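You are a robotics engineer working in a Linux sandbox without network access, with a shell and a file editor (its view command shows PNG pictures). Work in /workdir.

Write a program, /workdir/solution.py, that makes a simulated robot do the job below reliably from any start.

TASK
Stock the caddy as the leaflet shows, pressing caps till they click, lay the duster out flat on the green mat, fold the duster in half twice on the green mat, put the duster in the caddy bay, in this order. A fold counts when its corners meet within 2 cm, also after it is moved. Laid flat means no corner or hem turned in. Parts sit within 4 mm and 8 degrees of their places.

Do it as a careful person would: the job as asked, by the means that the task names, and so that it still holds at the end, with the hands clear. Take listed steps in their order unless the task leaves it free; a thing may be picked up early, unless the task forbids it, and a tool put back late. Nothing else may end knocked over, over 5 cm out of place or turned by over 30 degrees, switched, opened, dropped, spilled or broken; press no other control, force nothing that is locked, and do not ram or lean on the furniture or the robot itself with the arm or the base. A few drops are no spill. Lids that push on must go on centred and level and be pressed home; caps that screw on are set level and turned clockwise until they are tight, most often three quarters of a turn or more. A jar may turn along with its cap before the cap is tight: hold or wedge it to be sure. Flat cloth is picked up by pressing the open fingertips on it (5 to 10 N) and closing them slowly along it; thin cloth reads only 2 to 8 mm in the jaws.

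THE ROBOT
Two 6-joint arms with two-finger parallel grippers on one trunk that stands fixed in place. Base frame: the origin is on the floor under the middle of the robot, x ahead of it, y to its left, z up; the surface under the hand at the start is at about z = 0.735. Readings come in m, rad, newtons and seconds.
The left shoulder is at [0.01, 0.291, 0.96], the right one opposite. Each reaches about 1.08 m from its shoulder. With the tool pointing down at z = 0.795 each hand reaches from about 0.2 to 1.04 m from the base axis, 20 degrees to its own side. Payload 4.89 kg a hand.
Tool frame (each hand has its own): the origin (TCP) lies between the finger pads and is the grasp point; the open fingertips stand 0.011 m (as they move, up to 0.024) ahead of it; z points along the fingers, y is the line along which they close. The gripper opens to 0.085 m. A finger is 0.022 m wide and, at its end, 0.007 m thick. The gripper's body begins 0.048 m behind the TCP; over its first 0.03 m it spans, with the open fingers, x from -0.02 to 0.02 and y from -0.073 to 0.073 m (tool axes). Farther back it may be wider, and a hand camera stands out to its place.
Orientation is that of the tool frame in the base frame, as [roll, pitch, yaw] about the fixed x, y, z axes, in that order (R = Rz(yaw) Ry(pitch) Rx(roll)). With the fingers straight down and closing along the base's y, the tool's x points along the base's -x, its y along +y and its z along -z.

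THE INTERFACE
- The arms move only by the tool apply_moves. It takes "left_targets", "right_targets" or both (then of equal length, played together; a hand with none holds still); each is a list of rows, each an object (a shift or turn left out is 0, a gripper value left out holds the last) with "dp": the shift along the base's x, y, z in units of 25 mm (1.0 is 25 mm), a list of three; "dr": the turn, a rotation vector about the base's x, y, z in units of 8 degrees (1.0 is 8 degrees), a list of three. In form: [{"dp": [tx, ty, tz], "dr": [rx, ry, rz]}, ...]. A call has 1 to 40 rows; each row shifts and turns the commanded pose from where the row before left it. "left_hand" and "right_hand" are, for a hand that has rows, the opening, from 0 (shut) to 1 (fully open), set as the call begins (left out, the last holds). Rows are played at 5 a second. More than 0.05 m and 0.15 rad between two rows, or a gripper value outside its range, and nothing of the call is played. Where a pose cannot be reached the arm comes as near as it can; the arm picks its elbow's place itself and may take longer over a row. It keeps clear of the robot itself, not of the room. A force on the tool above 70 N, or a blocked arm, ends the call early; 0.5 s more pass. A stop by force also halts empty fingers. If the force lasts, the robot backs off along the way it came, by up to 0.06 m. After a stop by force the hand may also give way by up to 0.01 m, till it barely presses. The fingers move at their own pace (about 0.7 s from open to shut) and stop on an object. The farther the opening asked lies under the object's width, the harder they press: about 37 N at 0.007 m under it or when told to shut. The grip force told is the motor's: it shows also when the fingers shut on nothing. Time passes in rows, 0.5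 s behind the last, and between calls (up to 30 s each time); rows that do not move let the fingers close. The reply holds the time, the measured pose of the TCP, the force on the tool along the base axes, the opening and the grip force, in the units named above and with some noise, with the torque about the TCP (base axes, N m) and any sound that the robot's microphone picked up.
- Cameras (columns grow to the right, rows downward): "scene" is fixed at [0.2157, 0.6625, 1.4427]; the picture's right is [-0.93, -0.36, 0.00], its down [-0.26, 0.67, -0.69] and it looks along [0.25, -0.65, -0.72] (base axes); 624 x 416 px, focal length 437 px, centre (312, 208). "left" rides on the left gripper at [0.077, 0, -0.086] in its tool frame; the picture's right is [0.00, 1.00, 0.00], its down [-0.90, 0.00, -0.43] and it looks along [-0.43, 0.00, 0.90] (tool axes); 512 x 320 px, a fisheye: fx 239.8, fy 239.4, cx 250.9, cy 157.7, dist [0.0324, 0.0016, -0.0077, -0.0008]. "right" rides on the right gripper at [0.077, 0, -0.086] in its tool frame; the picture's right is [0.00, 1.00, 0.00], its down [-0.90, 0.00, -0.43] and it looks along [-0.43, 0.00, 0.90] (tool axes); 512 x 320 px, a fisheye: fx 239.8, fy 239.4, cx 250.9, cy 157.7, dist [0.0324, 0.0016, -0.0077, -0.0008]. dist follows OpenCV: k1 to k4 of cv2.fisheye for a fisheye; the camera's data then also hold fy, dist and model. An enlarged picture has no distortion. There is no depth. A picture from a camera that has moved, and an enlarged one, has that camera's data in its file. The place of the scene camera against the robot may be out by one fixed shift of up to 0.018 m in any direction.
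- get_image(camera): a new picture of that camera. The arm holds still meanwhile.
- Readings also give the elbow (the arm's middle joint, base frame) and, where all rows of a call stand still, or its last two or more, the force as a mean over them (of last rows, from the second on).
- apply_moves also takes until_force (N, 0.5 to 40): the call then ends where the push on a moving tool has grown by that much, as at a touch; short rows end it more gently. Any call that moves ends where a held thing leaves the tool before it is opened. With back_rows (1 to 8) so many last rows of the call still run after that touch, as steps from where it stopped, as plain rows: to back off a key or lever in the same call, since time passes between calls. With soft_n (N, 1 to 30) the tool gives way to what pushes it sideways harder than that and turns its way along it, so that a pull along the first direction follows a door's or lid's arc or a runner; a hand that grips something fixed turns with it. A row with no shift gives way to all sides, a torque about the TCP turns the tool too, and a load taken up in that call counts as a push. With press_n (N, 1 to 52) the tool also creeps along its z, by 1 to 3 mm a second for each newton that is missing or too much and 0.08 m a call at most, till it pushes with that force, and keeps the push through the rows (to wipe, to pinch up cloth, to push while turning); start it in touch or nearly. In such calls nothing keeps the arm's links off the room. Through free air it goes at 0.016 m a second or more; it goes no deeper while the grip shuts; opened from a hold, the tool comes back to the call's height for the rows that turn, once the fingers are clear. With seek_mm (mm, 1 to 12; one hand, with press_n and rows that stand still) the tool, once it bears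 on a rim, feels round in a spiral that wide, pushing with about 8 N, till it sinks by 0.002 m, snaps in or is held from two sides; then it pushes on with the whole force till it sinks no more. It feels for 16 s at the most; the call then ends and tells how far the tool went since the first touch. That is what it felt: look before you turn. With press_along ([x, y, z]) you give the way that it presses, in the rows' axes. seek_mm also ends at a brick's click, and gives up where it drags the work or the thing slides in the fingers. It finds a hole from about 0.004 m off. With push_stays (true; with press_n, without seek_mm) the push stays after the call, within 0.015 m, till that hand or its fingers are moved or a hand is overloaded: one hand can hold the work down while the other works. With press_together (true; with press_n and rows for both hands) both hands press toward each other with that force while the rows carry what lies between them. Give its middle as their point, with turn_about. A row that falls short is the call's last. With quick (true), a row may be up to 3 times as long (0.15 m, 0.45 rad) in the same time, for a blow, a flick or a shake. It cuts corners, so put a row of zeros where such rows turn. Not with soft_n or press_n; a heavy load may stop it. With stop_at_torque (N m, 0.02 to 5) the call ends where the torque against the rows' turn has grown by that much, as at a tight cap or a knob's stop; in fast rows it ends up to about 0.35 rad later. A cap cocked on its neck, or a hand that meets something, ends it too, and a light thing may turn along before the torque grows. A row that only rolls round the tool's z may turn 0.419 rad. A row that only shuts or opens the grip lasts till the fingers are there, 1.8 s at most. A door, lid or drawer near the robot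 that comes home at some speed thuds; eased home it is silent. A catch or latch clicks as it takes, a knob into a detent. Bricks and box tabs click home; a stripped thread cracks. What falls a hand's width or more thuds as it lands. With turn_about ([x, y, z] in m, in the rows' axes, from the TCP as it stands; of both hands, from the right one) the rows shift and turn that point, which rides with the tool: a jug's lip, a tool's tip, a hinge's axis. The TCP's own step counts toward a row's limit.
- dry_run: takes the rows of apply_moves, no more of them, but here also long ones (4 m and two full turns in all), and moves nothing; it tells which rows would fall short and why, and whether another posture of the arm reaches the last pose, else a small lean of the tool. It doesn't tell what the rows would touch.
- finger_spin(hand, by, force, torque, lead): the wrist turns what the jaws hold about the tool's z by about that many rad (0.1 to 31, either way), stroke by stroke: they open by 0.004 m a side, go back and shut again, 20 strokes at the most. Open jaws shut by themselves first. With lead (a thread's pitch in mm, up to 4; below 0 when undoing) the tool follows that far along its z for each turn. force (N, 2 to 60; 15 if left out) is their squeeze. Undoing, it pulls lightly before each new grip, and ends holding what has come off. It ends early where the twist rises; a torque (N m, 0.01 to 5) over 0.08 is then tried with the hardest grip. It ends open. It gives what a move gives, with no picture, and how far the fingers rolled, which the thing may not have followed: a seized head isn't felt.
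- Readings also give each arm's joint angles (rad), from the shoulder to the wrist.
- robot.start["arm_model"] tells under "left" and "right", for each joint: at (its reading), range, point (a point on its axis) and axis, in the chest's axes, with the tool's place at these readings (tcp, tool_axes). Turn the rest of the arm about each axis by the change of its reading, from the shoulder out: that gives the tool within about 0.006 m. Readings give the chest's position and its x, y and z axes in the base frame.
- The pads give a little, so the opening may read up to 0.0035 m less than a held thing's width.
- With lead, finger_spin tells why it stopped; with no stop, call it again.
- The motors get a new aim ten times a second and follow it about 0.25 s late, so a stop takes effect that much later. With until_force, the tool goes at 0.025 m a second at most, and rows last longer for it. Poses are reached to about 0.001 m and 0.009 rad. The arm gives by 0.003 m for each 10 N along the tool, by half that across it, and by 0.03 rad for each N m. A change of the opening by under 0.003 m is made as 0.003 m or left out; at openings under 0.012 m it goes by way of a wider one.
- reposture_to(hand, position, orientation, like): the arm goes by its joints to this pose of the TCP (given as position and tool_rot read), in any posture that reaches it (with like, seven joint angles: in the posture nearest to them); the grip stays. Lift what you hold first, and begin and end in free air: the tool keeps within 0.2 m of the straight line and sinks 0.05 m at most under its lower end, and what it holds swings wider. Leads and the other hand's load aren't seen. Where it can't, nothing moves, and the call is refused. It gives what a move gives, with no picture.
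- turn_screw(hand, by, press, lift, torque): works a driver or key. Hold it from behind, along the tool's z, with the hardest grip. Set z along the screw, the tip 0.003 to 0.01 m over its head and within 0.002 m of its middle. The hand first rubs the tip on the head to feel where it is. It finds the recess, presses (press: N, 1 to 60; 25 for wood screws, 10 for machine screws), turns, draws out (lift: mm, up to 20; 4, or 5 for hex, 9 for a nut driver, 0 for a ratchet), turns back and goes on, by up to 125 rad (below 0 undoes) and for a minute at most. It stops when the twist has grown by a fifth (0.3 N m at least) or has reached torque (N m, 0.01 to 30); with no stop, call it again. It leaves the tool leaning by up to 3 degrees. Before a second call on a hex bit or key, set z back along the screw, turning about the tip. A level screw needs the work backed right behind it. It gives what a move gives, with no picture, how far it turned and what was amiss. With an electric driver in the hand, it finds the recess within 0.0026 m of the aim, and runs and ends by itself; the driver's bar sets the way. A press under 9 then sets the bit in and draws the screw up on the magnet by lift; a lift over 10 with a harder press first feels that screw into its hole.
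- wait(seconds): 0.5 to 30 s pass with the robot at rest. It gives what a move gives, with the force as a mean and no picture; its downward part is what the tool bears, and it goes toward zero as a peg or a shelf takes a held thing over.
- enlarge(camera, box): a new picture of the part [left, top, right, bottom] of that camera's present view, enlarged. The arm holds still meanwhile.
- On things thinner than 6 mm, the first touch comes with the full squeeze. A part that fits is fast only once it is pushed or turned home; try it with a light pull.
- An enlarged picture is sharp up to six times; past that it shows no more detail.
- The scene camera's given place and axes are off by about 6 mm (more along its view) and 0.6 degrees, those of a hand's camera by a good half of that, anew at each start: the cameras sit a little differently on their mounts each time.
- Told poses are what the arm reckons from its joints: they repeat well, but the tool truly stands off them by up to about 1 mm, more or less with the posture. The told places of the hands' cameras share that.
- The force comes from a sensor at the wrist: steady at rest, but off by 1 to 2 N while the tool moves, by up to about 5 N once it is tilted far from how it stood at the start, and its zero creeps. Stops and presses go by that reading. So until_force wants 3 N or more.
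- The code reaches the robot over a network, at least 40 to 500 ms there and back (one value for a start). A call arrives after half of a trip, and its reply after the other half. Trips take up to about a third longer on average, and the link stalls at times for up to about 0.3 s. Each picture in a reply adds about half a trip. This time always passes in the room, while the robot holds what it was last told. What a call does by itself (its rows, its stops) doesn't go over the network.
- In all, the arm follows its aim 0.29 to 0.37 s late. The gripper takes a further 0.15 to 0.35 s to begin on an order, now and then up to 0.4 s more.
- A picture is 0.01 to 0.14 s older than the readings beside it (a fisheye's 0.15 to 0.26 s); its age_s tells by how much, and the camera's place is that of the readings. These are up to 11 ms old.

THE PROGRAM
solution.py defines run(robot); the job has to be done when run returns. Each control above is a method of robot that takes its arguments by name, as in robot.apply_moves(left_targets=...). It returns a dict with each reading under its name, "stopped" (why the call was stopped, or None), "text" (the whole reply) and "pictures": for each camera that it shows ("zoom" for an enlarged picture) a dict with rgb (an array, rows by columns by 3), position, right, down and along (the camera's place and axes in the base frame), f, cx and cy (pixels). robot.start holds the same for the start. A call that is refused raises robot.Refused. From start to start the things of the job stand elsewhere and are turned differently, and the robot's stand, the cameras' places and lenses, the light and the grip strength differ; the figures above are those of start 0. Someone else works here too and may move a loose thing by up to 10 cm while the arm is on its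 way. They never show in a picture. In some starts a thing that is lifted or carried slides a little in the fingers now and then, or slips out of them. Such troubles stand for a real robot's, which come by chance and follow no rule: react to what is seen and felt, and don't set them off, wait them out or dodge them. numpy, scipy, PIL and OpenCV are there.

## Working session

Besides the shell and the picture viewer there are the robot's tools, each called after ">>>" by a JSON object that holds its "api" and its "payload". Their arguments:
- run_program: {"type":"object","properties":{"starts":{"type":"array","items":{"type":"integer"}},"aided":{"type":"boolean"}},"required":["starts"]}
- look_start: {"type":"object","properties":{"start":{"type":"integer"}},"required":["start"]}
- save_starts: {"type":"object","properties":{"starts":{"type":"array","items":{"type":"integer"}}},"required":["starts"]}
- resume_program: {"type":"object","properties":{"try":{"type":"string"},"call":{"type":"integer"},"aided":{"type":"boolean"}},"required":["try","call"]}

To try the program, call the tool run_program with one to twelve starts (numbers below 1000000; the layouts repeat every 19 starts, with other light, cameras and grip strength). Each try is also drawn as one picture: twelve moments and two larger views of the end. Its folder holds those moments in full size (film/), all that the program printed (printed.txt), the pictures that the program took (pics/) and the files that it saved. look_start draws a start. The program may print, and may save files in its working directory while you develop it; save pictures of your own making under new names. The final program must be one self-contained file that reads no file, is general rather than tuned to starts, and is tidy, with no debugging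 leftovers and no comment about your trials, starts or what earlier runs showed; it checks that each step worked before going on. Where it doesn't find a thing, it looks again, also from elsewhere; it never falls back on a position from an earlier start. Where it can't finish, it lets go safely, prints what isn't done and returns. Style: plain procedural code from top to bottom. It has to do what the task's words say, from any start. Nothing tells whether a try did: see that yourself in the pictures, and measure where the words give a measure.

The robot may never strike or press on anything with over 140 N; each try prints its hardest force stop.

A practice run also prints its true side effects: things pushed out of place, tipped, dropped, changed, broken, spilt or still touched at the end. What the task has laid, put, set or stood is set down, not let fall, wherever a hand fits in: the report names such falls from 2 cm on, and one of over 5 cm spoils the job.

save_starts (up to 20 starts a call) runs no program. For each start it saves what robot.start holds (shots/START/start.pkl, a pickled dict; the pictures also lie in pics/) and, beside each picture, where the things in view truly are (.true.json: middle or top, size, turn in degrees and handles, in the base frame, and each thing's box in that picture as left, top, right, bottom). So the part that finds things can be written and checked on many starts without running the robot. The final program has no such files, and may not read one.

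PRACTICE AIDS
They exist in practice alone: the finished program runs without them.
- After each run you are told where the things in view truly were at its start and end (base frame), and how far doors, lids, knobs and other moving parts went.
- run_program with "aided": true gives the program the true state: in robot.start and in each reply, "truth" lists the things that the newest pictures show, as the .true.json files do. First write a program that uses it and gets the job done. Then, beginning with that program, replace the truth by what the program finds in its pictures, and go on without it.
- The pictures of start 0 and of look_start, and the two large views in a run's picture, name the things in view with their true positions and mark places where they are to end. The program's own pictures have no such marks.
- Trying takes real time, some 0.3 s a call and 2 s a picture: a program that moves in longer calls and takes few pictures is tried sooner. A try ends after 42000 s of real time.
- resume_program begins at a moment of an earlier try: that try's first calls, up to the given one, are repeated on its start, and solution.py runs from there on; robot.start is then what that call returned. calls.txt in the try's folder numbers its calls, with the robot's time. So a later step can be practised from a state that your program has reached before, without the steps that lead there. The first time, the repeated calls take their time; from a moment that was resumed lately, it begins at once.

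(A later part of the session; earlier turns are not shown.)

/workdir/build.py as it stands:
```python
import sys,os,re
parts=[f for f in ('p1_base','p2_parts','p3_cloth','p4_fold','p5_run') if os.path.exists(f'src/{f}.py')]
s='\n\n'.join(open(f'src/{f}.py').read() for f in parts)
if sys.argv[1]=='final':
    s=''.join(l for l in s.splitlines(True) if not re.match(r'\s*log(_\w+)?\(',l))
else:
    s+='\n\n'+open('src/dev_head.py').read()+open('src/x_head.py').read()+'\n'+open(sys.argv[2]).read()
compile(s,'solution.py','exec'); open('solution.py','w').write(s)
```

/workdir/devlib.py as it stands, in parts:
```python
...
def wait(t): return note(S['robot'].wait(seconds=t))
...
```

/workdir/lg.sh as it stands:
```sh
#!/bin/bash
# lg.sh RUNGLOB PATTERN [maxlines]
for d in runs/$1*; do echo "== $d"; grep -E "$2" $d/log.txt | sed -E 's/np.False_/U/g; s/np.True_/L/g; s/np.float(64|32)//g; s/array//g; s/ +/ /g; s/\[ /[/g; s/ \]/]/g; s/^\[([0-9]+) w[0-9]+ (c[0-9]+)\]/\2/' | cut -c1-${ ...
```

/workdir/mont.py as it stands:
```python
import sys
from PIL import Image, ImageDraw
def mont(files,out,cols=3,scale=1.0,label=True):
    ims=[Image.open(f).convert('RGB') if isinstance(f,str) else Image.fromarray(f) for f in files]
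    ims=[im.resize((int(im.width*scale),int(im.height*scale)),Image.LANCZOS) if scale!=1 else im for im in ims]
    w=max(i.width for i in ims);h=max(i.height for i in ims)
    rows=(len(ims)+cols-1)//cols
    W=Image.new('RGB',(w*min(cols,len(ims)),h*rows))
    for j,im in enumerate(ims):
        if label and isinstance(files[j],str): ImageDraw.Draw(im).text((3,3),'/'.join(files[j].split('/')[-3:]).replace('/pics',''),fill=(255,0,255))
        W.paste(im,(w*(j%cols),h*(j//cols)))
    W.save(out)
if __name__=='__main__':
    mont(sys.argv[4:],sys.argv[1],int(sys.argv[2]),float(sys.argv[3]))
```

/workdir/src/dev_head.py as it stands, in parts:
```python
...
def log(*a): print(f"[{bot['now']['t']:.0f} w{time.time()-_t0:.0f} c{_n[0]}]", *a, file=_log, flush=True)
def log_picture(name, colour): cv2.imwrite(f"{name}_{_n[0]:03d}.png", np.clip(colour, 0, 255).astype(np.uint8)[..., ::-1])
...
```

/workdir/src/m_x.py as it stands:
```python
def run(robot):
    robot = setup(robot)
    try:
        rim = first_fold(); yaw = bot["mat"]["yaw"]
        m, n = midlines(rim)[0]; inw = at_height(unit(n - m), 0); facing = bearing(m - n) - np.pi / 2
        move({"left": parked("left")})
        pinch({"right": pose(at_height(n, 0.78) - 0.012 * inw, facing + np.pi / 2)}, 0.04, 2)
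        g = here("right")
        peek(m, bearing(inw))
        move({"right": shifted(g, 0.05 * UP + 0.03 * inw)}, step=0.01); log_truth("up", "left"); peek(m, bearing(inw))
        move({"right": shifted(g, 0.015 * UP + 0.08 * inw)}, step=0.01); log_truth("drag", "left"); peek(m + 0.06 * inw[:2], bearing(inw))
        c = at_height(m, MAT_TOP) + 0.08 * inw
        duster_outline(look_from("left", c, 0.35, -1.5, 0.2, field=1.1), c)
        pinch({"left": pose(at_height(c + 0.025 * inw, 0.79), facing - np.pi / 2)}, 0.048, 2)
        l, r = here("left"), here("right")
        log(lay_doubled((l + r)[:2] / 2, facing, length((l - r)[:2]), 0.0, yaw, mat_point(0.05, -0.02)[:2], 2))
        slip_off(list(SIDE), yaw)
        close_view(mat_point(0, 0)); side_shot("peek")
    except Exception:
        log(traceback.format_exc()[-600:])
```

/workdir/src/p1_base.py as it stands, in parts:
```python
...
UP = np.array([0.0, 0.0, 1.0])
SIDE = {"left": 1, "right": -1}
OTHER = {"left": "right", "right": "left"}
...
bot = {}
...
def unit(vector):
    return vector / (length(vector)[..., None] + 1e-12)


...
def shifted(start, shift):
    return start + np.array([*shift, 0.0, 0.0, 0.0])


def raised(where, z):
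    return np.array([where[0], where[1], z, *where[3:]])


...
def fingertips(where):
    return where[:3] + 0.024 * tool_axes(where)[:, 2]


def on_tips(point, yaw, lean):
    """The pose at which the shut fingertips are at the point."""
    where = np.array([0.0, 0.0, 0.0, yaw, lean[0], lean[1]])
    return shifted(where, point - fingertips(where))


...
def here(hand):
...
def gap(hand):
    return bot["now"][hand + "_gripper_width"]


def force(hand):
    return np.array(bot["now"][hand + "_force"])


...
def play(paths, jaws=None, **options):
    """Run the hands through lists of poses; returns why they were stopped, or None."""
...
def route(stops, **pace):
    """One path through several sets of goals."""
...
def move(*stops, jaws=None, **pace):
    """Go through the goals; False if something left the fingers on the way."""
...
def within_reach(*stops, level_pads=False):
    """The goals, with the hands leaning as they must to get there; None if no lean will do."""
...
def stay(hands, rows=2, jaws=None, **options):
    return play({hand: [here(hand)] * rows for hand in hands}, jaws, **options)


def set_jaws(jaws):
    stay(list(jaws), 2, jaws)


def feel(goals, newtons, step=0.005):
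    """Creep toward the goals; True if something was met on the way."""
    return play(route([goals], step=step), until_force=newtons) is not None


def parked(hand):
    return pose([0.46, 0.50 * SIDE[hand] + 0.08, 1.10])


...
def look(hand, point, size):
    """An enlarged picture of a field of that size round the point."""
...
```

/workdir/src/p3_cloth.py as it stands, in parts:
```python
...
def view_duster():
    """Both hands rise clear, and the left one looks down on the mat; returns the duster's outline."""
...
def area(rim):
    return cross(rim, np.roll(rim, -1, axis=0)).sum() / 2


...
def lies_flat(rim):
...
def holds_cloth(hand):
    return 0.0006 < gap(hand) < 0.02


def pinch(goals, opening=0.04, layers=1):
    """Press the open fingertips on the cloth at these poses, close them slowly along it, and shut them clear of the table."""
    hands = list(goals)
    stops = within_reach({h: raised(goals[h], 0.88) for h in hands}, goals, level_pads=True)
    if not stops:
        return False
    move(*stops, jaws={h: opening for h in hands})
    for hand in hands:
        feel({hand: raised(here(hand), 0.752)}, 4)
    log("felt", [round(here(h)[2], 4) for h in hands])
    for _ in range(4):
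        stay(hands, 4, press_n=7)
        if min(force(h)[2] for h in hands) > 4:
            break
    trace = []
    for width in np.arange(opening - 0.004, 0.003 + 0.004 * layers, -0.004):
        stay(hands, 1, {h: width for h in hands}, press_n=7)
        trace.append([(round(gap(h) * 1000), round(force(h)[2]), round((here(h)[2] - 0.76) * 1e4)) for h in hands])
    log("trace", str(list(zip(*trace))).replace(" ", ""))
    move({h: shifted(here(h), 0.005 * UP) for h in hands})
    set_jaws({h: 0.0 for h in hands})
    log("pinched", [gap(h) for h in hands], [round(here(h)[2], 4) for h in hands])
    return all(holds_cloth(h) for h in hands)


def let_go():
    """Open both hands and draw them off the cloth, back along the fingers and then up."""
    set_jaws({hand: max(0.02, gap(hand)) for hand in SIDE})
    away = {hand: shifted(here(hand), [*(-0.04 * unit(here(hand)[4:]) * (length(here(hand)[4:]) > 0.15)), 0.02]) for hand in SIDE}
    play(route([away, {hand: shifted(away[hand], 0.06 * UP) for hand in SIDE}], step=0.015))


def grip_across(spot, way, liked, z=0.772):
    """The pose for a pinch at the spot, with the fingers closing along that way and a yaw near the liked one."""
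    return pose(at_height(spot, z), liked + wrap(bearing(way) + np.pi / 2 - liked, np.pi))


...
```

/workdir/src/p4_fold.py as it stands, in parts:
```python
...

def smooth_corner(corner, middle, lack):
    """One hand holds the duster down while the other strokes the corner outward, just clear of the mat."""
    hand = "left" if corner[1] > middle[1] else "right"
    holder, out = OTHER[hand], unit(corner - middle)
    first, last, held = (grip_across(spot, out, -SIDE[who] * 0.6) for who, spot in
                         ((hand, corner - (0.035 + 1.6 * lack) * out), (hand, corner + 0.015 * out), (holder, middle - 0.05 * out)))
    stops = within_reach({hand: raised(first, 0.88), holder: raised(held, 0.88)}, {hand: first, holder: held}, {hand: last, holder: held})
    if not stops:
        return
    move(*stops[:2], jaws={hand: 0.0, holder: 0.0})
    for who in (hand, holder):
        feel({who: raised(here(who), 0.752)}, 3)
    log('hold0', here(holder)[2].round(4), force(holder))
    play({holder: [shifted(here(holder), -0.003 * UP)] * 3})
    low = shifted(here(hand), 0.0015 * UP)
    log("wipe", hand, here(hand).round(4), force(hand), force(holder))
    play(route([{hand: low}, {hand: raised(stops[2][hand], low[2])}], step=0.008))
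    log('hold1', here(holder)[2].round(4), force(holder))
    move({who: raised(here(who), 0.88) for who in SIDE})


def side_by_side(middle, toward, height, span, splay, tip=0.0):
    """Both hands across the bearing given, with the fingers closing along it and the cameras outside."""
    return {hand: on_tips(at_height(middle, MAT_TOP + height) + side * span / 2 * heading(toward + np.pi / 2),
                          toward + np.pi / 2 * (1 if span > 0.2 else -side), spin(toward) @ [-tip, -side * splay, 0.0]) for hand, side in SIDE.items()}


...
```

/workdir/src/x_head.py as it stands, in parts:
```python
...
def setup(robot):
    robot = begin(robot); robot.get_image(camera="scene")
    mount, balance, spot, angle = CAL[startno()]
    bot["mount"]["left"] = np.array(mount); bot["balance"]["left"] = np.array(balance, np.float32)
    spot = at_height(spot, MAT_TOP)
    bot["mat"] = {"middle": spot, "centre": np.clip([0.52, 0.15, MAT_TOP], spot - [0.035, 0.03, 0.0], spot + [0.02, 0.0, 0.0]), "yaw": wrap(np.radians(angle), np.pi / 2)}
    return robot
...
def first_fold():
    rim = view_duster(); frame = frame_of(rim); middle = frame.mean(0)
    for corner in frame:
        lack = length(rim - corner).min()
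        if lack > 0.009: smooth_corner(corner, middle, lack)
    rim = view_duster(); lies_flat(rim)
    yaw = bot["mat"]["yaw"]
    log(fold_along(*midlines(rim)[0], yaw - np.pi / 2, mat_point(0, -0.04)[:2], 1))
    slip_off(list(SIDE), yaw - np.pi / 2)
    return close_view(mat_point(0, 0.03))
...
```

View /workdir/v/b.png

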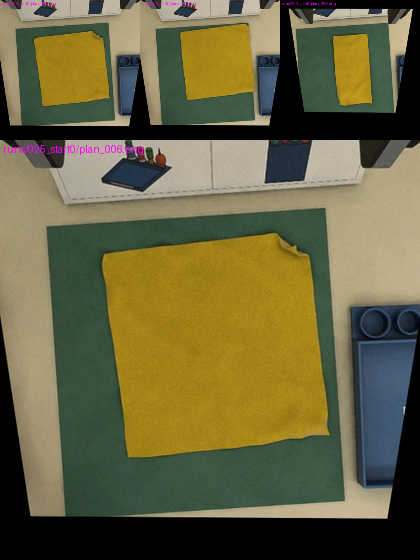

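```bash
cd /workdir
python3 - <<'E'
s=open('src/p4_fold.py').read()
s=s.replace("play({holder: [shifted(here(holder), -0.003 * UP)] * 3})","play(route([{holder: shifted(here(holder), -0.0025 * UP)}], step=0.0003))")
open('src/p4_fold.py','w').write(s)
E
python3 build.py dev src/m_x.py
cat > two.sh <<'E'
#!/bin/bash
# two.sh RUN : peek pictures over plan pictures in v/b.png
python3 mont.py v/b.png ${2:-4} ${3:-0.7} runs/$1/plan_*.png
ls runs/$1/peek_*.png >/dev/null 2>&1 && python3 mont.py v/a.png ${2:-4} 0.7 runs/$1/peek_*.png && python3 -c "
import cv2,numpy as np
a,b=cv2.imread('v/a.png'),cv2.imread('v/b.png'); a=cv2.resize(a,(b.shape[1],a.shape[0]*b.shape[1]//a.shape[1])); cv2.imwrite('v/b.png',np.vstack([a,b]))"
true
E
chmod +x two.sh
```

```text
(no output)
```

>>> {"api": "resume_program", "payload": {"try": "021_start0", "call": 172, "aided": true}}

```text
start 0: the program ran to its end; ended at 307 s after 12 calls; force stops 1, the hardest at 83 N; side effects: duster is still touched; picture: runs/026_start0/film.png
truly, at the start (base frame, m): cleaning caddy middle [0.417, -0.156, 0.748], turned -88.0 degrees; cleaner bottle middle [0.706, -0.31, 0.779], turned -120.0 degrees; swab tube middle [0.391, -0.35, 0.77], turned -94.0 degrees; dusting brush middle [0.513, -0.306, 0.775], turned -5.0 degrees; air blower middle [0.398, -0.481, 0.787], turned 50.0 degrees; bottle cap middle [0.591, -0.359, 0.747], turned 0.0 degrees; tube cap middle [0.521, -0.357, 0.745], turned -156.0 degrees; brush cap middle [0.323, -0.324, 0.749], turned 140.0 degrees; duster middle [0.694, -0.178, 0.755], its own corners [[0.612, -0.231, 0.739], [0.607, -0.146, 0.741], [0.744, -0.201, 0.755], [0.746, -0.27, 0.736]], 21% lying open; green mat top [0.458, 0.171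, 0.737], turned -86.0 degrees; caddy bay top [0.393, -0.156, 0.741], turned -88.0 degrees; radio housing middle [0.563, -0.574, 0.795], turned -86.0 degrees; short antenna middle [0.628, -0.499, 0.784], turned 94.0 degrees; channel knob middle [0.46, -0.531, 0.745], turned 94.0 degrees; antenna holder middle [0.628, -0.499, 0.747], turned -86.0 degrees; volume knob middle [0.435, -0.612, 0.743], turned 94.0 degrees
truly, at the end (base frame, m): cleaning caddy middle [0.417, -0.156, 0.748], turned -88.0 degrees; cleaner bottle middle [0.706, -0.31, 0.779], turned -120.0 degrees; swab tube middle [0.391, -0.35, 0.77], turned -94.0 degrees; dusting brush middle [0.513, -0.306, 0.775], turned -5.0 degrees; air blower middle [0.398, -0.481, 0.787], turned 50.0 degrees; bottle cap middle [0.591, -0.359, 0.747], turned 0.0 degrees; tube cap middle [0.521, -0.357, 0.745], turned -156.0 degrees; brush cap middle [0.323, -0.324, 0.749], turned 140.0 degrees; duster middle [0.486, 0.141, 0.739], its own corners [[0.357, -0.02, 0.738], [0.326, 0.266, 0.74], [0.612, 0.297, 0.75], [0.622, 0.032, 0.755]], 97% lying open; green mat top [0.458, 0.171, 0.737], turned -86.0 degrees; caddy bay top [0.393, -0.156, 0.741], turned -88.0 degrees; leaflet middle [0.796, 0.153, 0.868], turned -86.0 degrees; red tape gun middle [0.407, 0.482, 0.764], turned 14.0 degrees
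```

```bash
cd /workdir; W=230 ./lg.sh 026 '.' 70; ./two.sh 026_start0 5 0.62
```

```text
== runs/026_start0
c6 T view 0.97 0.755 [[357, -20, 738], [326, 266, 740], [612, 297, 750], [622, 32, 755]]
c10 hold0 0.7627 [1.2 0.2 0.9]
c11 wipe right [0.5866 0.0638 0.7625 0.9036 0.0012 0.0041] [0.1 0.6 0.3] [-2.8 1.3 1.1]
c12 STOP stopped in row 5 (left hand): the force on the tool passed its limit at 83 N (the readings are from after the stop); the commanded pose is now the measured one
c12 ):
 File "solution.py", line 1441, in run
 rim = first_fold(); yaw = bot["mat"]["yaw"]
 File "solution.py", line 1429, in first_fold
 if lack > 0.009: smooth_corner(corner, middle, lack)
 ~~~~~~~~~~~~~^^^^^^^^^^^^^^^^^^^^^^
 File "solution.py", line 1283, in smooth_corner
 play(route([{hand: low}, {hand: raised(stops[2][hand], low[2])}], step=0.008))
 ~~~~^^^^^^^^^^^^^^^^^^^^^^^^^^^^^^^^^^^^^^^^^^^^^^^^^^^^^^^^^^^^^^^^^^^^^^^^^^
 File "solution.py", line 139, in play
 raise RuntimeError("an arm ran into something")
RuntimeError: an arm ran into something
```

View /workdir/v/b.png

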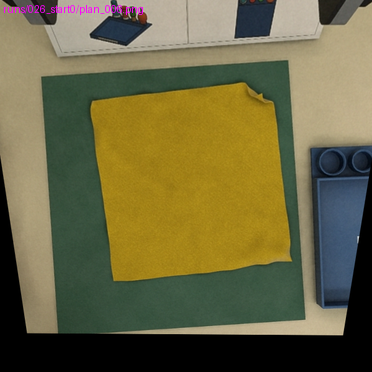

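```bash
cd /workdir && cp src/m_x.py src/m_tent.py && cat > src/m_x.py <<'E'
def run(robot):
    robot = setup(robot)
    for hand, x, y, opening, lean in (("left", .44, .17, .04, 0), ("left", .44, .17, .02, 0), ("left", .44, .17, .008, 0), ("left", .44, .17, 0, 0),
                                      ("left", .44, .17, .04, .2), ("left", .44, .17, .012, .2), ("left", .36, .22, .04, 0), ("left", .36, .22, .012, 0),
                                      ("left", .58, .10, 0, 0), ("left", .58, .10, .02, .3), ("left", .44, .33, .04, 0), ("left", .44, .33, .012, 0),
                                      ("right", .44, .10, 0, 0), ("right", .44, .10, .02, .3), ("right", .56, .20, 0, 0), ("right", .56, .20, .02, .3)):
        out = []
        try:
            move({OTHER[hand]: parked(OTHER[hand])})
            g = on_tips(np.array([x, y, 0.75]), 0.0, [lean, 0])
            move({hand: raised(g, 0.83)}, {hand: g}, jaws={hand: opening}); feel({hand: raised(here(hand), 0.752)}, 4)
            z0 = here(hand)[2]; out.append(round(force(hand)[2], 1))
            for rows in (4, 4, 1, 1, 1, 1):
                stay([hand], rows, press_n=7); out.append((round(force(hand)[2], 1), round((here(hand)[2] - z0) * 1000, 1)))
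            bot["now"] = robot.wait(seconds=0.5); out.append(round(force(hand)[2], 1))
        except RuntimeError:
            out.append("SPIKE")
        log(hand, x, y, opening, lean, round(z0, 4), str(out).replace("np.float64", "").replace(" ", "").replace("((", "(").replace("))", ")").replace("),(", " "))
        move({hand: raised(here(hand), 0.83)})
E
python3 build.py dev src/m_x.py
```

```text
(no output)
```

>>> {"api": "resume_program", "payload": {"try": "021_start0", "call": 172, "aided": true}}

```text
start 0: the program ran to its end; ended at 519 s after 173 calls; force stops 1, the hardest at 77 N; side effects: none; picture: runs/027_start0/film.png
truly, at the start (base frame, m): cleaning caddy middle [0.417, -0.156, 0.748], turned -88.0 degrees; cleaner bottle middle [0.706, -0.31, 0.779], turned -120.0 degrees; swab tube middle [0.391, -0.35, 0.77], turned -94.0 degrees; dusting brush middle [0.513, -0.306, 0.775], turned -5.0 degrees; air blower middle [0.398, -0.481, 0.787], turned 50.0 degrees; bottle cap middle [0.591, -0.359, 0.747], turned 0.0 degrees; tube cap middle [0.521, -0.357, 0.745], turned -156.0 degrees; brush cap middle [0.323, -0.324, 0.749], turned 140.0 degrees; duster middle [0.694, -0.178, 0.755], its own corners [[0.612, -0.231, 0.739], [0.607, -0.146, 0.741], [0.744, -0.201, 0.755], [0.746, -0.27, 0.736]], 21% lying open; green mat top [0.458, 0.171, 0.737], turned -86.0 degrees; caddy bay top [0.393, -0.156, 0.741], turned -88.0 degrees; radio housing middle [0.563, -0.574, 0.795], turned -86.0 degrees; short antenna middle [0.628, -0.499, 0.784], turned 94.0 degrees; channel knob middle [0.46, -0.531, 0.745], turned 94.0 degrees; antenna holder middle [0.628, -0.499, 0.747], turned -86.0 degrees; volume knob middle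 [0.435, -0.612, 0.743], turned 94.0 degrees
truly, at the end (base frame, m): cleaning caddy middle [0.417, -0.156, 0.748], turned -88.0 degrees; cleaner bottle middle [0.706, -0.31, 0.779], turned -120.0 degrees; swab tube middle [0.391, -0.35, 0.77], turned -94.0 degrees; dusting brush middle [0.513, -0.306, 0.775], turned -5.0 degrees; air blower middle [0.398, -0.481, 0.787], turned 50.0 degrees; bottle cap middle [0.591, -0.359, 0.747], turned 0.0 degrees; tube cap middle [0.521, -0.357, 0.745], turned -156.0 degrees; brush cap middle [0.323, -0.324, 0.749], turned 140.0 degrees; duster middle [0.485, 0.142, 0.739], its own corners [[0.357, -0.02, 0.738], [0.326, 0.267, 0.74], [0.612, 0.298, 0.75], [0.622, 0.032, 0.755]], 97% lying open; green mat top [0.458, 0.171, 0.737], turned -86.0 degrees; caddy bay top [0.393, -0.156, 0.741], turned -88.0 degrees; leaflet middle [0.796, 0.153, 0.868], turned -86.0 degrees; red tape gun middle [0.407, 0.482, 0.764], turned 14.0 degrees; spares carton right top flap middle [0.468, 0.703, 0.74], turned to -0.0 degrees (shut 90.0, open 0.0); spares carton back top flap middle [0.47, 0.738, 0.747], turned to 0.0 degrees (shut 90.0, open 0.0); spares carton right wall middle [0.378, 0.697, 0.74], turned to 2.0 degrees (shut 90.0, open 0.0)
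truly, parts that move: spares carton right wall turns from 90 (shut) to 0 (open) degrees: 2 at the start, 2 to 2 on the way, 2 at the end; spares carton right top flap turns from 90 (shut) to 0 (open) degrees: -0 at the start, -0 to -0 on the way, -0 at the end; spares carton back top flap turns from 90 (shut) to 0 (open) degrees: 0 at the start, 0 to 0 on the way, 0 at the end
```

```bash
cd /workdir; W=150 ./lg.sh 027 '.' 70
```

```text
== runs/027_start0
c13 left 0.44 0.17 0.04 0 0.7612 [(1.6 2.6 -0.1 18.6 -0.3 3.2 -0.2 3.9 -0.1 8.2 -0.2 8.2 -0.2 8.1)]
c24 left 0.44 0.17 0.02 0 0.7621 [(45.1 1.1 0.6 1.1 0.6 1.5 0.2 0.6 0.9 4.2 0.4 4.2 0.4 4.5)]
c35 left 0.44 0.17 0.008 0 0.7624 [(3.7 1.7 0.9 3.5 0.1 3.8 0.1 46.4 -0.2 0.0 1.3 2.8 0.1 4.5)]
c46 left 0.44 0.17 0 0 0.762 [(3.5 5.6 0.1 2.9 -0.1 2.3 1.1 1.4 0.7 0.2 0.7 0.6 0.5 1.3)]
c57 left 0.44 0.17 0.04 0.2 0.7624 [(1.1 6.2 -0.2 6.4 -0.2 8.7 -0.3 6.1 -0.2 6.3 -0.2 9.0 -0.3 8.5)]
c68 left 0.44 0.17 0.012 0.2 0.7636 [(7.9 1.5 1.0 1.6 0.9 35.6 -0.1 0.1 0.8 0.7 0.8 39.6 -0.1 45.4)]
c79 left 0.36 0.22 0.04 0 0.7605 [(13.4 6.8 0.4 7.2 0.4 6.7 0.4 7.2 0.4 6.9 0.4 7.0 0.4 6.7)]
c84 STOP stopped in row 4 (left hand): the force on the tool passed its limit at 77 N (the readings are from after the stop); the commanded pose is no
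c84 left 0.36 0.22 0.012 0 0.7641 [(0.0),'SPIKE']
c95 left 0.58 0.1 0 0 0.7623 [(1.1 5.3 -0.2 4.7 -0.2 5.9 -0.2 6.6 -0.2 5.4 -0.2 7.3 -0.2 9.3)]
c106 left 0.58 0.1 0.02 0.3 0.7643 [(1.1 1.5 -0.1 1.3 -0.1 27.0 -0.5 1.4 0.4 1.7 0.5 1.0 0.3 1.2)]
c117 left 0.44 0.33 0.04 0 0.7594 [(0.7 6.7 -0.2 6.1 -0.2 6.2 -0.1 6.1 -0.2 6.2 -0.1 9.3 -0.2 9.1)]
c128 left 0.44 0.33 0.012 0 0.7611 [(0.9 6.4 0.0 6.7 0.0 6.7 0.0 6.5 0.0 9.4 0.0 6.7 0.0 6.5)]
c139 right 0.44 0.1 0 0 0.7627 [(0.9 6.8 -0.3 7.0 -0.3 7.3 -0.3 5.3 -0.2 8.2 -0.3 7.7 -0.3 7.3)]
c150 right 0.44 0.1 0.02 0.3 0.7646 [(1.2 6.3 -0.4 6.9 -0.4 7.2 -0.4 7.0 -0.4 7.1 -0.4 7.0 -0.4 6.9)]
c161 right 0.56 0.2 0 0 0.7624 [(1.3 6.1 -0.1 6.6 -0.1 6.5 -0.1 8.3 -0.2 6.3 -0.1 6.5 -0.1 6.2)]
c172 right 0.56 0.2 0.02 0.3 0.7639 [(1.0 6.6 -0.3 6.2 -0.3 6.4 -0.3 6.2 -0.3 6.3 -0.3 6.2 -0.3 6.2)]
```

```bash
cd /workdir
python3 - <<'E'
s=open('src/p3_cloth.py').read()
a=s.index("def pinch("); b=s.index("def let_go")
s=s[:a]+'''def pinch(goals, opening=0.04, layers=1):
    """Press the open fingertips on the cloth at these poses, close them along it by steps, and shut them clear of the table."""
    hands = sorted(goals, reverse=True)
    stops = within_reach({h: raised(goals[h], 0.88) for h in hands}, goals, level_pads=True)
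    if not stops:
        return False
    move(*stops, jaws={h: opening for h in hands})
    trace = []
    try:
        for hand in hands:
            feel({hand: raised(here(hand), 0.752)}, 3)
        for width in np.linspace(opening, 0.006 + 0.004 * layers, 5):
            stay(hands, 2 if width == opening else 1, {h: width for h in hands}, press_n=5)
            trace.append([(round(gap(h) * 1000), round(force(h)[2]), round((here(h)[2] - 0.76) * 1e4)) for h in hands])
    except RuntimeError:
        move({h: shifted(here(h), 0.02 * UP) for h in hands})
        return False
    log("trace", str(list(zip(*trace))).replace(" ", ""))
    move({h: shifted(here(h), 0.004 * UP) for h in hands})
    set_jaws({h: 0.0 for h in hands})
    log("pinched", hands, [gap(h) for h in hands], [round(here(h)[2], 4) for h in hands])
    return all(holds_cloth(h) for h in hands)


'''+s[b:]
open('src/p3_cloth.py','w').write(s)
s=open('src/p4_fold.py').read()
s=s.replace("jaws={hand: 0.0, holder: 0.0}","jaws={hand: 0.0, holder: 0.04}").replace("-0.0025 * UP","-0.0008 * UP")
open('src/p4_fold.py','w').write(s)
E
python3 build.py dev src/m_tent.py
```

```text
(no output)
```

>>> {"api": "resume_program", "payload": {"try": "021_start0", "call": 172, "aided": true}}

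```text
start 0: the program ran to its end; ended at 435 s after 102 calls; force stops 0; side effects: none; picture: runs/028_start0/film.png
truly, at the start (base frame, m): cleaning caddy middle [0.417, -0.156, 0.748], turned -88.0 degrees; cleaner bottle middle [0.706, -0.31, 0.779], turned -120.0 degrees; swab tube middle [0.391, -0.35, 0.77], turned -94.0 degrees; dusting brush middle [0.513, -0.306, 0.775], turned -5.0 degrees; air blower middle [0.398, -0.481, 0.787], turned 50.0 degrees; bottle cap middle [0.591, -0.359, 0.747], turned 0.0 degrees; tube cap middle [0.521, -0.357, 0.745], turned -156.0 degrees; brush cap middle [0.323, -0.324, 0.749], turned 140.0 degrees; duster middle [0.694, -0.178, 0.755], its own corners [[0.612, -0.231, 0.739], [0.607, -0.146, 0.741], [0.744, -0.201, 0.755], [0.746, -0.27, 0.736]], 21% lying open; green mat top [0.458, 0.171, 0.737], turned -86.0 degrees; caddy bay top [0.393, -0.156, 0.741], turned -88.0 degrees; radio housing middle [0.563, -0.574, 0.795], turned -86.0 degrees; short antenna middle [0.628, -0.499, 0.784], turned 94.0 degrees; channel knob middle [0.46, -0.531, 0.745], turned 94.0 degrees; antenna holder middle [0.628, -0.499, 0.747], turned -86.0 degrees; volume knob middle [0.435, -0.612, 0.743], turned 94.0 degrees
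truly, at the end (base frame, m): cleaning caddy middle [0.417, -0.156, 0.748], turned -88.0 degrees; cleaner bottle middle [0.706, -0.31, 0.779], turned -120.0 degrees; swab tube middle [0.391, -0.35, 0.77], turned -94.0 degrees; dusting brush middle [0.513, -0.306, 0.775], turned -5.0 degrees; air blower middle [0.398, -0.481, 0.787], turned 50.0 degrees; bottle cap middle [0.591, -0.359, 0.747], turned 0.0 degrees; tube cap middle [0.521, -0.357, 0.745], turned -156.0 degrees; brush cap middle [0.323, -0.324, 0.749], turned 140.0 degrees; duster middle [0.543, -0.055, 0.761], its own corners [[0.513, -0.108, 0.742], [0.511, -0.007, 0.75], [0.583, 0.098, 0.743], [0.566, -0.142, 0.746]], 24% lying open; green mat top [0.458, 0.171, 0.737], turned -86.0 degrees; caddy bay top [0.393, -0.156, 0.741], turned -88.0 degrees; leaflet middle [0.796, 0.153, 0.868], turned -86.0 degrees; radio housing middle [0.563, -0.574, 0.795], turned -86.0 degrees; short antenna middle [0.628, -0.499, 0.784], turned 94.0 degrees; channel knob middle [0.46, -0.531, 0.745], turned 94.0 degrees; antenna holder middle [0.628, -0.499, 0.747], turned -86.0 degrees
truly, parts that move: spares carton right top flap turns from 90 (shut) to 0 (open) degrees: -0 at the start, -0 to -0 on the way, -0 at the end; spares carton back top flap turns from 90 (shut) to 0 (open) degrees: 0 at the start, 0 to 0 on the way, 0 at the end; spares carton right wall turns from 90 (shut) to 0 (open) degrees: 2 at the start, 2 to 2 on the way, 2 at the end
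```

```bash
cd /workdir; W=190 ./lg.sh 028 '.' 70; ./two.sh 028_start0 5 0.62
```

```text
== runs/028_start0
c6 T view 0.97 0.755 [[357, -20, 738], [326, 266, 740], [612, 297, 750], [622, 32, 755]]
c10 hold0 0.7609 [-0.4 0.5 2.2]
c11 wipe right [0.5871 0.0633 0.7625 0.9036 0.0012 0.0041] [0.1 -0.1 1.] [-0.5 1. 3.1]
c12 hold1 0.7608 [1. -0.2 4.3]
c16 T view 0.33 0.776 [[511, -55, 776], [541, 31, 738], [554, 74, 738], [721, -99, 736]]
c16 flat? 0.314 [0.213 0.112 0.245 0.035] [0.074 0.017 0.033 0.005]
c17 fold [0.608 -0.016] 0.24 0.191 splay 0.0
c26 trace [((40,6,-10),(30,7,0),(23,6,5),(16,5,8),(9,7,8)),((40,5,6),(31,8,15),(23,6,23),(15,3,26),(10,8,25))]
c28 pinched ['right', 'left'] [0.0024, 0.0033] [(0.7618), (0.7648)]
c31 T lifted 0.18 0.922 [[16, -208, -140], [-10, -8, -41], [-11, 0, -50], [64, -207, -119]]
c32 DRY left hand would fall short: row 6 (row 6: joint 6 at its end (1 is at the shoulder); short by 0.004 m and 0.035 rad; no clear posture reache
c33 DRY left hand would fall short: row 6 (row 6: joint 6 at its end (1 is at the shoulder); short by 0.004 m and 0.035 rad; no clear posture reache
c34 DRY left hand would fall short: row 6 (row 6: joint 6 at its end (1 is at the shoulder); short by 0.004 m and 0.035 rad; no clear posture reache
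c35 DRY left hand would fall short: row 6 (row 6: joint 6 at its end (1 is at the shoulder); short by 0.004 m and 0.035 rad; no clear posture reache
c36 DRY left hand would fall short: row 6 (row 6: joint 6 at its end (1 is at the shoulder); short by 0.004 m and 0.035 rad; no clear posture reache
c37 DRY left hand would fall short: row 6 (row 6: joint 6 at its end (1 is at the shoulder); short by 0.004 m and 0.035 rad; no clear posture reache
c38 DRY left hand would fall short: row 6 (row 6: joint 6 at its end (1 is at the shoulder); short by 0.004 m and 0.035 rad; no clear posture reache
c39 DRY left hand would fall short: row 6 (row 6: joint 6 at its end (1 is at the shoulder); short by 0.004 m and 0.035 rad; no clear posture reache
c40 DRY left hand would fall short: row 6 (row 6: joint 6 at its end (1 is at the shoulder); short by 0.004 m and 0.035 rad; no clear posture reache
c40 False
c45 T view 0.27 0.793 [[592, -116, 736], [536, 50, 740], [560, 97, 738], [666, -93, 736]]
c45 frame [0.043 0.164 0.175 0.236]
c54 trace [((40,1,71),(30,4,23),(26,5,24),(20,5,26),(13,7,29))]
c56 pinched ['right'] [0.0045] [(0.7646)]
c62 T up 0.28 0.816 [[-5, -312, -160], [-43, -168, -162], [-18, -116, -164], [87, -302, -166]]
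c68 T drag 0.3 0.782 [[-5, -336, -161], [-45, -197, -159], [-16, -118, -163], [87, -313, -165]]
c84 trace [((48,4,10),(39,7,19),(29,5,28),(22,6,33),(14,6,38))]
c86 pinched ['left'] [0.0039] [(0.7689)]
c89 T lifted 0.2 0.911 [[-19, -156, -66], [-43, -4, -48], [-33, 84, -55], [56, -134, -170]]
c93 T turned 0.19 0.912 [[-23, -154, -68], [-39, -1, -53], [-29, 86, -56], [53, -135, -171]]
c95 True
c100 T view 0.24 0.803 [[513, -108, 742], [511, -7, 750], [583, 98, 743], [566, -142, 746]]
c100 frame [0.187 0.15 0.202 0.013]
```

View /workdir/v/b.png

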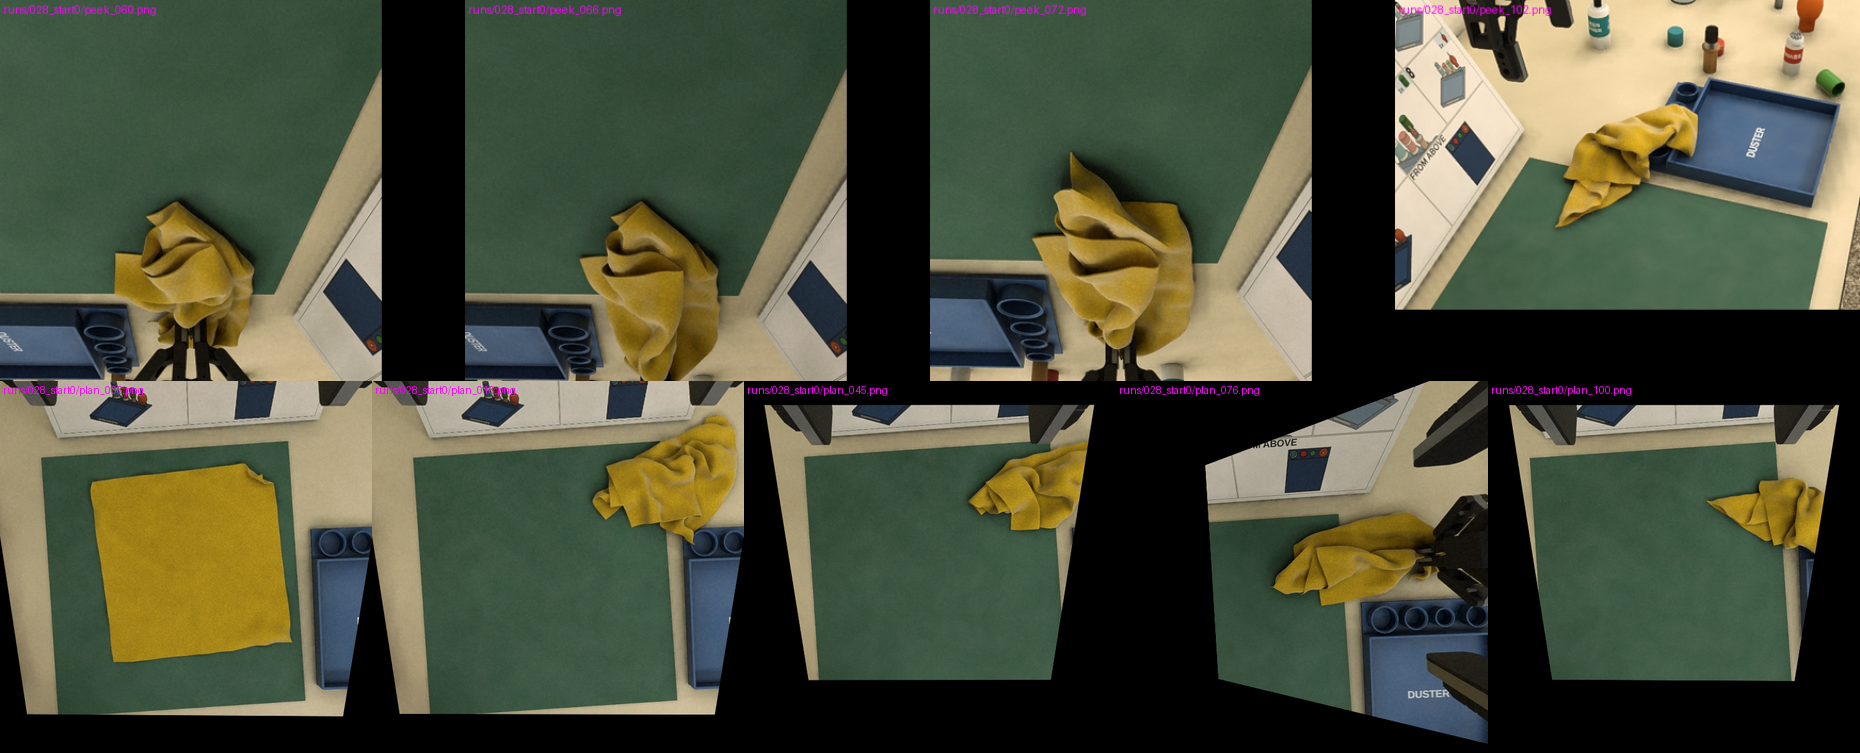

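```bash
cd /workdir && ls runs/028_start0/film runs/028_start0/pics | head -40 | tr '\n' ' '; sed -n 182,190p runs/028_start0/calls.txt | tr '\n' ';'
```

```text
runs/028_start0/film: 00_292s.png 01_292s.png 02_309s.png 03_341s.png 04_360s.png 05_379s.png 06_381s.png 07_386s.png 08_409s.png 09_419s.png 10_434s.png 11_435s.png  runs/028_start0/pics: 206_zoom.json 206_zoom.png 207_left.json 207_left.png 208_right.json 208_right.png 209_scene.json 209_scene.png 212_zoom.json 212_zoom.png 223_zoom.json 223_zoom.png 239_scene.json 239_scene.png 253_zoom.json 253_zoom.png 269_zoom.json 269_zoom.png 272_scene.json 272_scene.png 276_zoom.json 276_zoom.png 278_scene.json 278_scene.png 282_zoom.json 182 302.4 s apply_moves;183 303.8 s apply_moves;184 307.2 s apply_moves;185 308.7 s apply_moves;186 312.2 s apply_moves;187 313.2 s apply_moves;188 313.3 s enlarge;189 313.7 s dry_run;190 313.8 s dry_run;
```

```bash
cd /workdir && python3 mont.py v/a.png 2 1.0 runs/028_start0/film/02_309s.png runs/024_start0/film/02_309s.png
```

```text
(no output)
```

View /workdir/v/a.png

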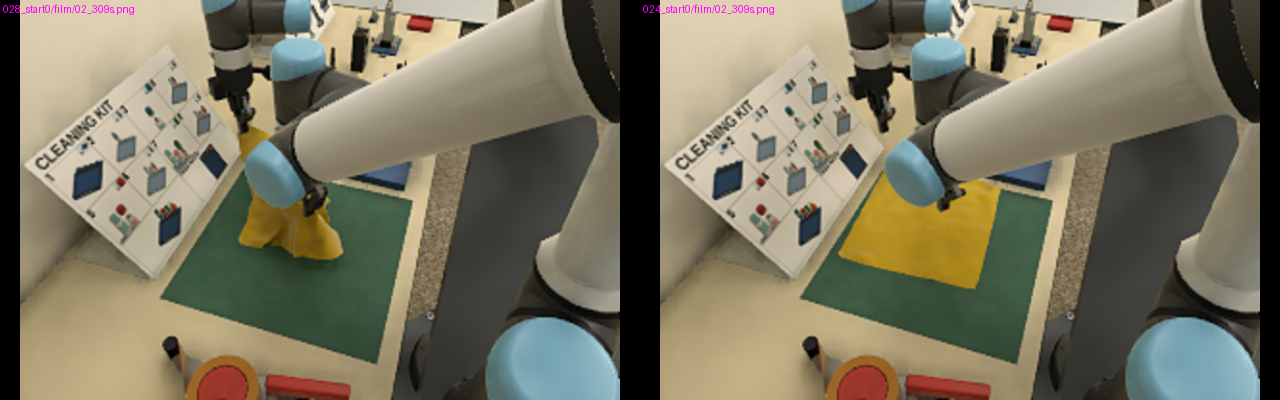

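```bash
cd /workdir
python3 - <<'E'
s=open('src/p4_fold.py').read()
a=s.index("def smooth_corner("); b=s.index("def side_by_side")
s=s[:a]+'''def smooth_corner(corner, middle, lack):
    """Stroke a corner outward with the shut fingertips, just clear of the cloth that lies flat."""
    hand = "left" if corner[1] > middle[1] else "right"
    out = unit(corner - middle)
    first, last = (grip_across(corner - back * out, out, -SIDE[hand] * 0.6) for back in (0.03 + 1.6 * lack, 0.0))
    stops = within_reach(*({hand: where} for where in (raised(first, 0.88), first, last)))
    if not stops:
        return
    move(*stops[:2], jaws={hand: 0.0})
    feel({hand: raised(here(hand), 0.752)}, 3)
    low = shifted(here(hand), 0.004 * UP)
    log("wipe", hand, round(lack, 3), here(hand)[2].round(4), force(hand))
    play(route([{hand: low}, {hand: raised(stops[2][hand], low[2])}, {hand: raised(stops[2][hand], 0.79)}], step=0.008))
    move({hand: raised(here(hand), 0.88)})


'''+s[b:]
open('src/p4_fold.py','w').write(s)
s=open('src/x_head.py').read()
s=s.replace("rim = view_duster(); lies_flat(rim)","rim = view_duster(); lies_flat(rim); assert area(rim) > 0.08")
open('src/x_head.py','w').write(s)
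E
python3 build.py dev src/m_tent.py
```

```text
(no output)
```

>>> {"api": "resume_program", "payload": {"try": "021_start0", "call": 172, "aided": true}}

```text
start 0: the program ran to its end; ended at 311 s after 14 calls; force stops 0; side effects: none; picture: runs/029_start0/film.png
truly, at the start (base frame, m): cleaning caddy middle [0.417, -0.156, 0.748], turned -88.0 degrees; cleaner bottle middle [0.706, -0.31, 0.779], turned -120.0 degrees; swab tube middle [0.391, -0.35, 0.77], turned -94.0 degrees; dusting brush middle [0.513, -0.306, 0.775], turned -5.0 degrees; air blower middle [0.398, -0.481, 0.787], turned 50.0 degrees; bottle cap middle [0.591, -0.359, 0.747], turned 0.0 degrees; tube cap middle [0.521, -0.357, 0.745], turned -156.0 degrees; brush cap middle [0.323, -0.324, 0.749], turned 140.0 degrees; duster middle [0.694, -0.178, 0.755], its own corners [[0.612, -0.231, 0.739], [0.607, -0.146, 0.741], [0.744, -0.201, 0.755], [0.746, -0.27, 0.736]], 21% lying open; green mat top [0.458, 0.171, 0.737], turned -86.0 degrees; caddy bay top [0.393, -0.156, 0.741], turned -88.0 degrees; radio housing middle [0.563, -0.574, 0.795], turned -86.0 degrees; short antenna middle [0.628, -0.499, 0.784], turned 94.0 degrees; channel knob middle [0.46, -0.531, 0.745], turned 94.0 degrees; antenna holder middle [0.628, -0.499, 0.747], turned -86.0 degrees; volume knob middle [0.435, -0.612, 0.743], turned 94.0 degrees
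truly, at the end (base frame, m): cleaning caddy middle [0.417, -0.156, 0.748], turned -88.0 degrees; cleaner bottle middle [0.706, -0.31, 0.779], turned -120.0 degrees; swab tube middle [0.391, -0.35, 0.77], turned -94.0 degrees; dusting brush middle [0.513, -0.306, 0.775], turned -5.0 degrees; air blower middle [0.398, -0.481, 0.787], turned 50.0 degrees; bottle cap middle [0.591, -0.359, 0.747], turned 0.0 degrees; tube cap middle [0.521, -0.357, 0.745], turned -156.0 degrees; brush cap middle [0.323, -0.324, 0.749], turned 140.0 degrees; duster middle [0.543, 0.073, 0.744], its own corners [[0.422, -0.053, 0.74], [0.413, 0.227, 0.74], [0.694, 0.159, 0.747], [0.62, -0.072, 0.736]], 77% lying open; green mat top [0.458, 0.171, 0.737], turned -86.0 degrees; caddy bay top [0.393, -0.156, 0.741], turned -88.0 degrees; radio housing middle [0.563, -0.574, 0.795], turned -86.0 degrees; short antenna middle [0.628, -0.499, 0.784], turned 94.0 degrees; channel knob middle [0.46, -0.531, 0.745], turned 94.0 degrees; antenna holder middle [0.628, -0.499, 0.747], turned -86.0 degrees; volume knob middle [0.435, -0.612, 0.743], turned 94.0 degrees
```

```bash
cd /workdir; W=150 ./lg.sh 029 '.' 70; ./two.sh 029_start0 5 0.62
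```

```text
== runs/029_start0
c6 T view 0.97 0.755 [[357, -20, 738], [326, 266, 740], [612, 297, 750], [622, 32, 755]]
c9 wipe right 0.028 0.7626 [0. -0.2 1.8]
c14 T view 0.77 0.784 [[422, -53, 740], [413, 227, 740], [694, 159, 747], [620, -72, 736]]
c14 flat? 0.769 [0.193 0.24 0.289 0.275] [0.01 0.005 0.02 0.013]
c14 Traceback (most recent call last):
 File "solution.py", line 1435, in run
 rim = first_fold(); yaw = bot["mat"]["yaw"]
 File "solution.py", line 1424, in first_fold
 rim = view_duster(); lies_flat(rim); assert area(rim) > 0.08
 ^^^^^^^^^^^^^^^^
AssertionError
```

View /workdir/v/b.png

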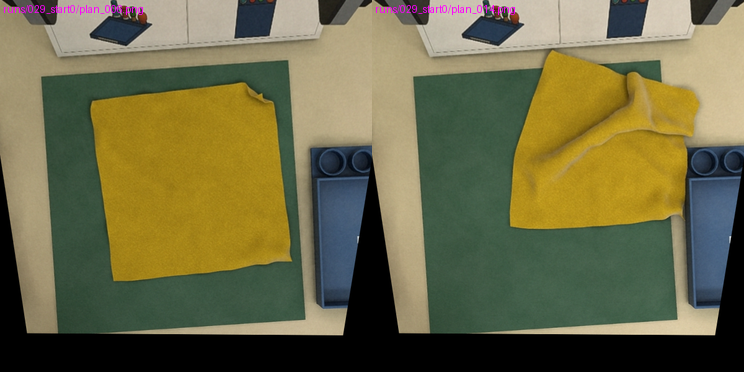

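```bash
cd /workdir && sed -i 's/move(\*stops\[:2\], jaws={hand: 0.0})/move(*stops[:2], jaws={hand: 0.016})/; s/low = shifted(here(hand), 0.004 \* UP)/low = shifted(here(hand), 0.003 * UP)/' src/p4_fold.py && python3 - <<'E'
s=open('src/p4_fold.py').read()
s=s.replace("""{hand: raised(stops[2][hand], low[2])}, {hand: raised(stops[2][hand], 0.79)}], step=0.008))
""","""{hand: raised(stops[2][hand], low[2])}], step=0.008))
    log_picture("peek", look(hand, fingertips(here(hand)), 0.14)["rgb"])
    play(route([{hand: raised(stops[2][hand], 0.79)}], step=0.008))
    log_picture("peek", look(hand, fingertips(here(hand)), 0.14)["rgb"])
""")
open('src/p4_fold.py','w').write(s)
E
python3 build.py dev src/m_tent.py
```

```text
(no output)
```

>>> {"api": "resume_program", "payload": {"try": "021_start0", "call": 172, "aided": true}}

```text
start 0: the program ran to its end; ended at 312 s after 17 calls; force stops 0; side effects: none; picture: runs/030_start0/film.png
truly, at the start (base frame, m): cleaning caddy middle [0.417, -0.156, 0.748], turned -88.0 degrees; cleaner bottle middle [0.706, -0.31, 0.779], turned -120.0 degrees; swab tube middle [0.391, -0.35, 0.77], turned -94.0 degrees; dusting brush middle [0.513, -0.306, 0.775], turned -5.0 degrees; air blower middle [0.398, -0.481, 0.787], turned 50.0 degrees; bottle cap middle [0.591, -0.359, 0.747], turned 0.0 degrees; tube cap middle [0.521, -0.357, 0.745], turned -156.0 degrees; brush cap middle [0.323, -0.324, 0.749], turned 140.0 degrees; duster middle [0.694, -0.178, 0.755], its own corners [[0.612, -0.231, 0.739], [0.607, -0.146, 0.741], [0.744, -0.201, 0.755], [0.746, -0.27, 0.736]], 21% lying open; green mat top [0.458, 0.171, 0.737], turned -86.0 degrees; caddy bay top [0.393, -0.156, 0.741], turned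 -88.0 degrees; radio housing middle [0.563, -0.574, 0.795], turned -86.0 degrees; short antenna middle [0.628, -0.499, 0.784], turned 94.0 degrees; channel knob middle [0.46, -0.531, 0.745], turned 94.0 degrees; antenna holder middle [0.628, -0.499, 0.747], turned -86.0 degrees; volume knob middle [0.435, -0.612, 0.743], turned 94.0 degrees
truly, at the end (base frame, m): cleaning caddy middle [0.417, -0.156, 0.748], turned -88.0 degrees; cleaner bottle middle [0.706, -0.31, 0.779], turned -120.0 degrees; swab tube middle [0.391, -0.35, 0.77], turned -94.0 degrees; dusting brush middle [0.513, -0.306, 0.775], turned -5.0 degrees; air blower middle [0.398, -0.481, 0.787], turned 50.0 degrees; bottle cap middle [0.591, -0.359, 0.747], turned 0.0 degrees; tube cap middle [0.521, -0.357, 0.745], turned -156.0 degrees; brush cap middle [0.323, -0.324, 0.749], turned 140.0 degrees; duster middle [0.55, 0.071, 0.745], its own corners [[0.43, -0.053, 0.738], [0.419, 0.224, 0.74], [0.698, 0.159, 0.747], [0.627, -0.074, 0.736]], 77% lying open; green mat top [0.458, 0.171, 0.737], turned -86.0 degrees; caddy bay top [0.393, -0.156, 0.741], turned -88.0 degrees; radio housing middle [0.563, -0.574, 0.795], turned -86.0 degrees; short antenna middle [0.628, -0.499, 0.784], turned 94.0 degrees; channel knob middle [0.46, -0.531, 0.745], turned 94.0 degrees; antenna holder middle [0.628, -0.499, 0.747], turned -86.0 degrees; volume knob middle [0.435, -0.612, 0.743], turned 94.0 degrees
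```

```bash
cd /workdir; W=150 ./lg.sh 030 '.' 70; ./two.sh 030_start0 6 0.52
```

```text
== runs/030_start0
c6 T view 0.97 0.755 [[357, -20, 738], [326, 266, 740], [612, 297, 750], [622, 32, 755]]
c9 wipe right 0.028 0.763 [0. -0.1 1.5]
c17 T view 0.77 0.784 [[430, -53, 738], [419, 224, 740], [698, 159, 747], [627, -74, 736]]
c17 flat? 0.768 [0.191 0.245 0.284 0.274] [0.01 0.008 0.018 0.014]
c17 Traceback (most recent call last):
 File "solution.py", line 1438, in run
 rim = first_fold(); yaw = bot["mat"]["yaw"]
 File "solution.py", line 1427, in first_fold
 rim = view_duster(); lies_flat(rim); assert area(rim) > 0.08
 ^^^^^^^^^^^^^^^^
AssertionError
```

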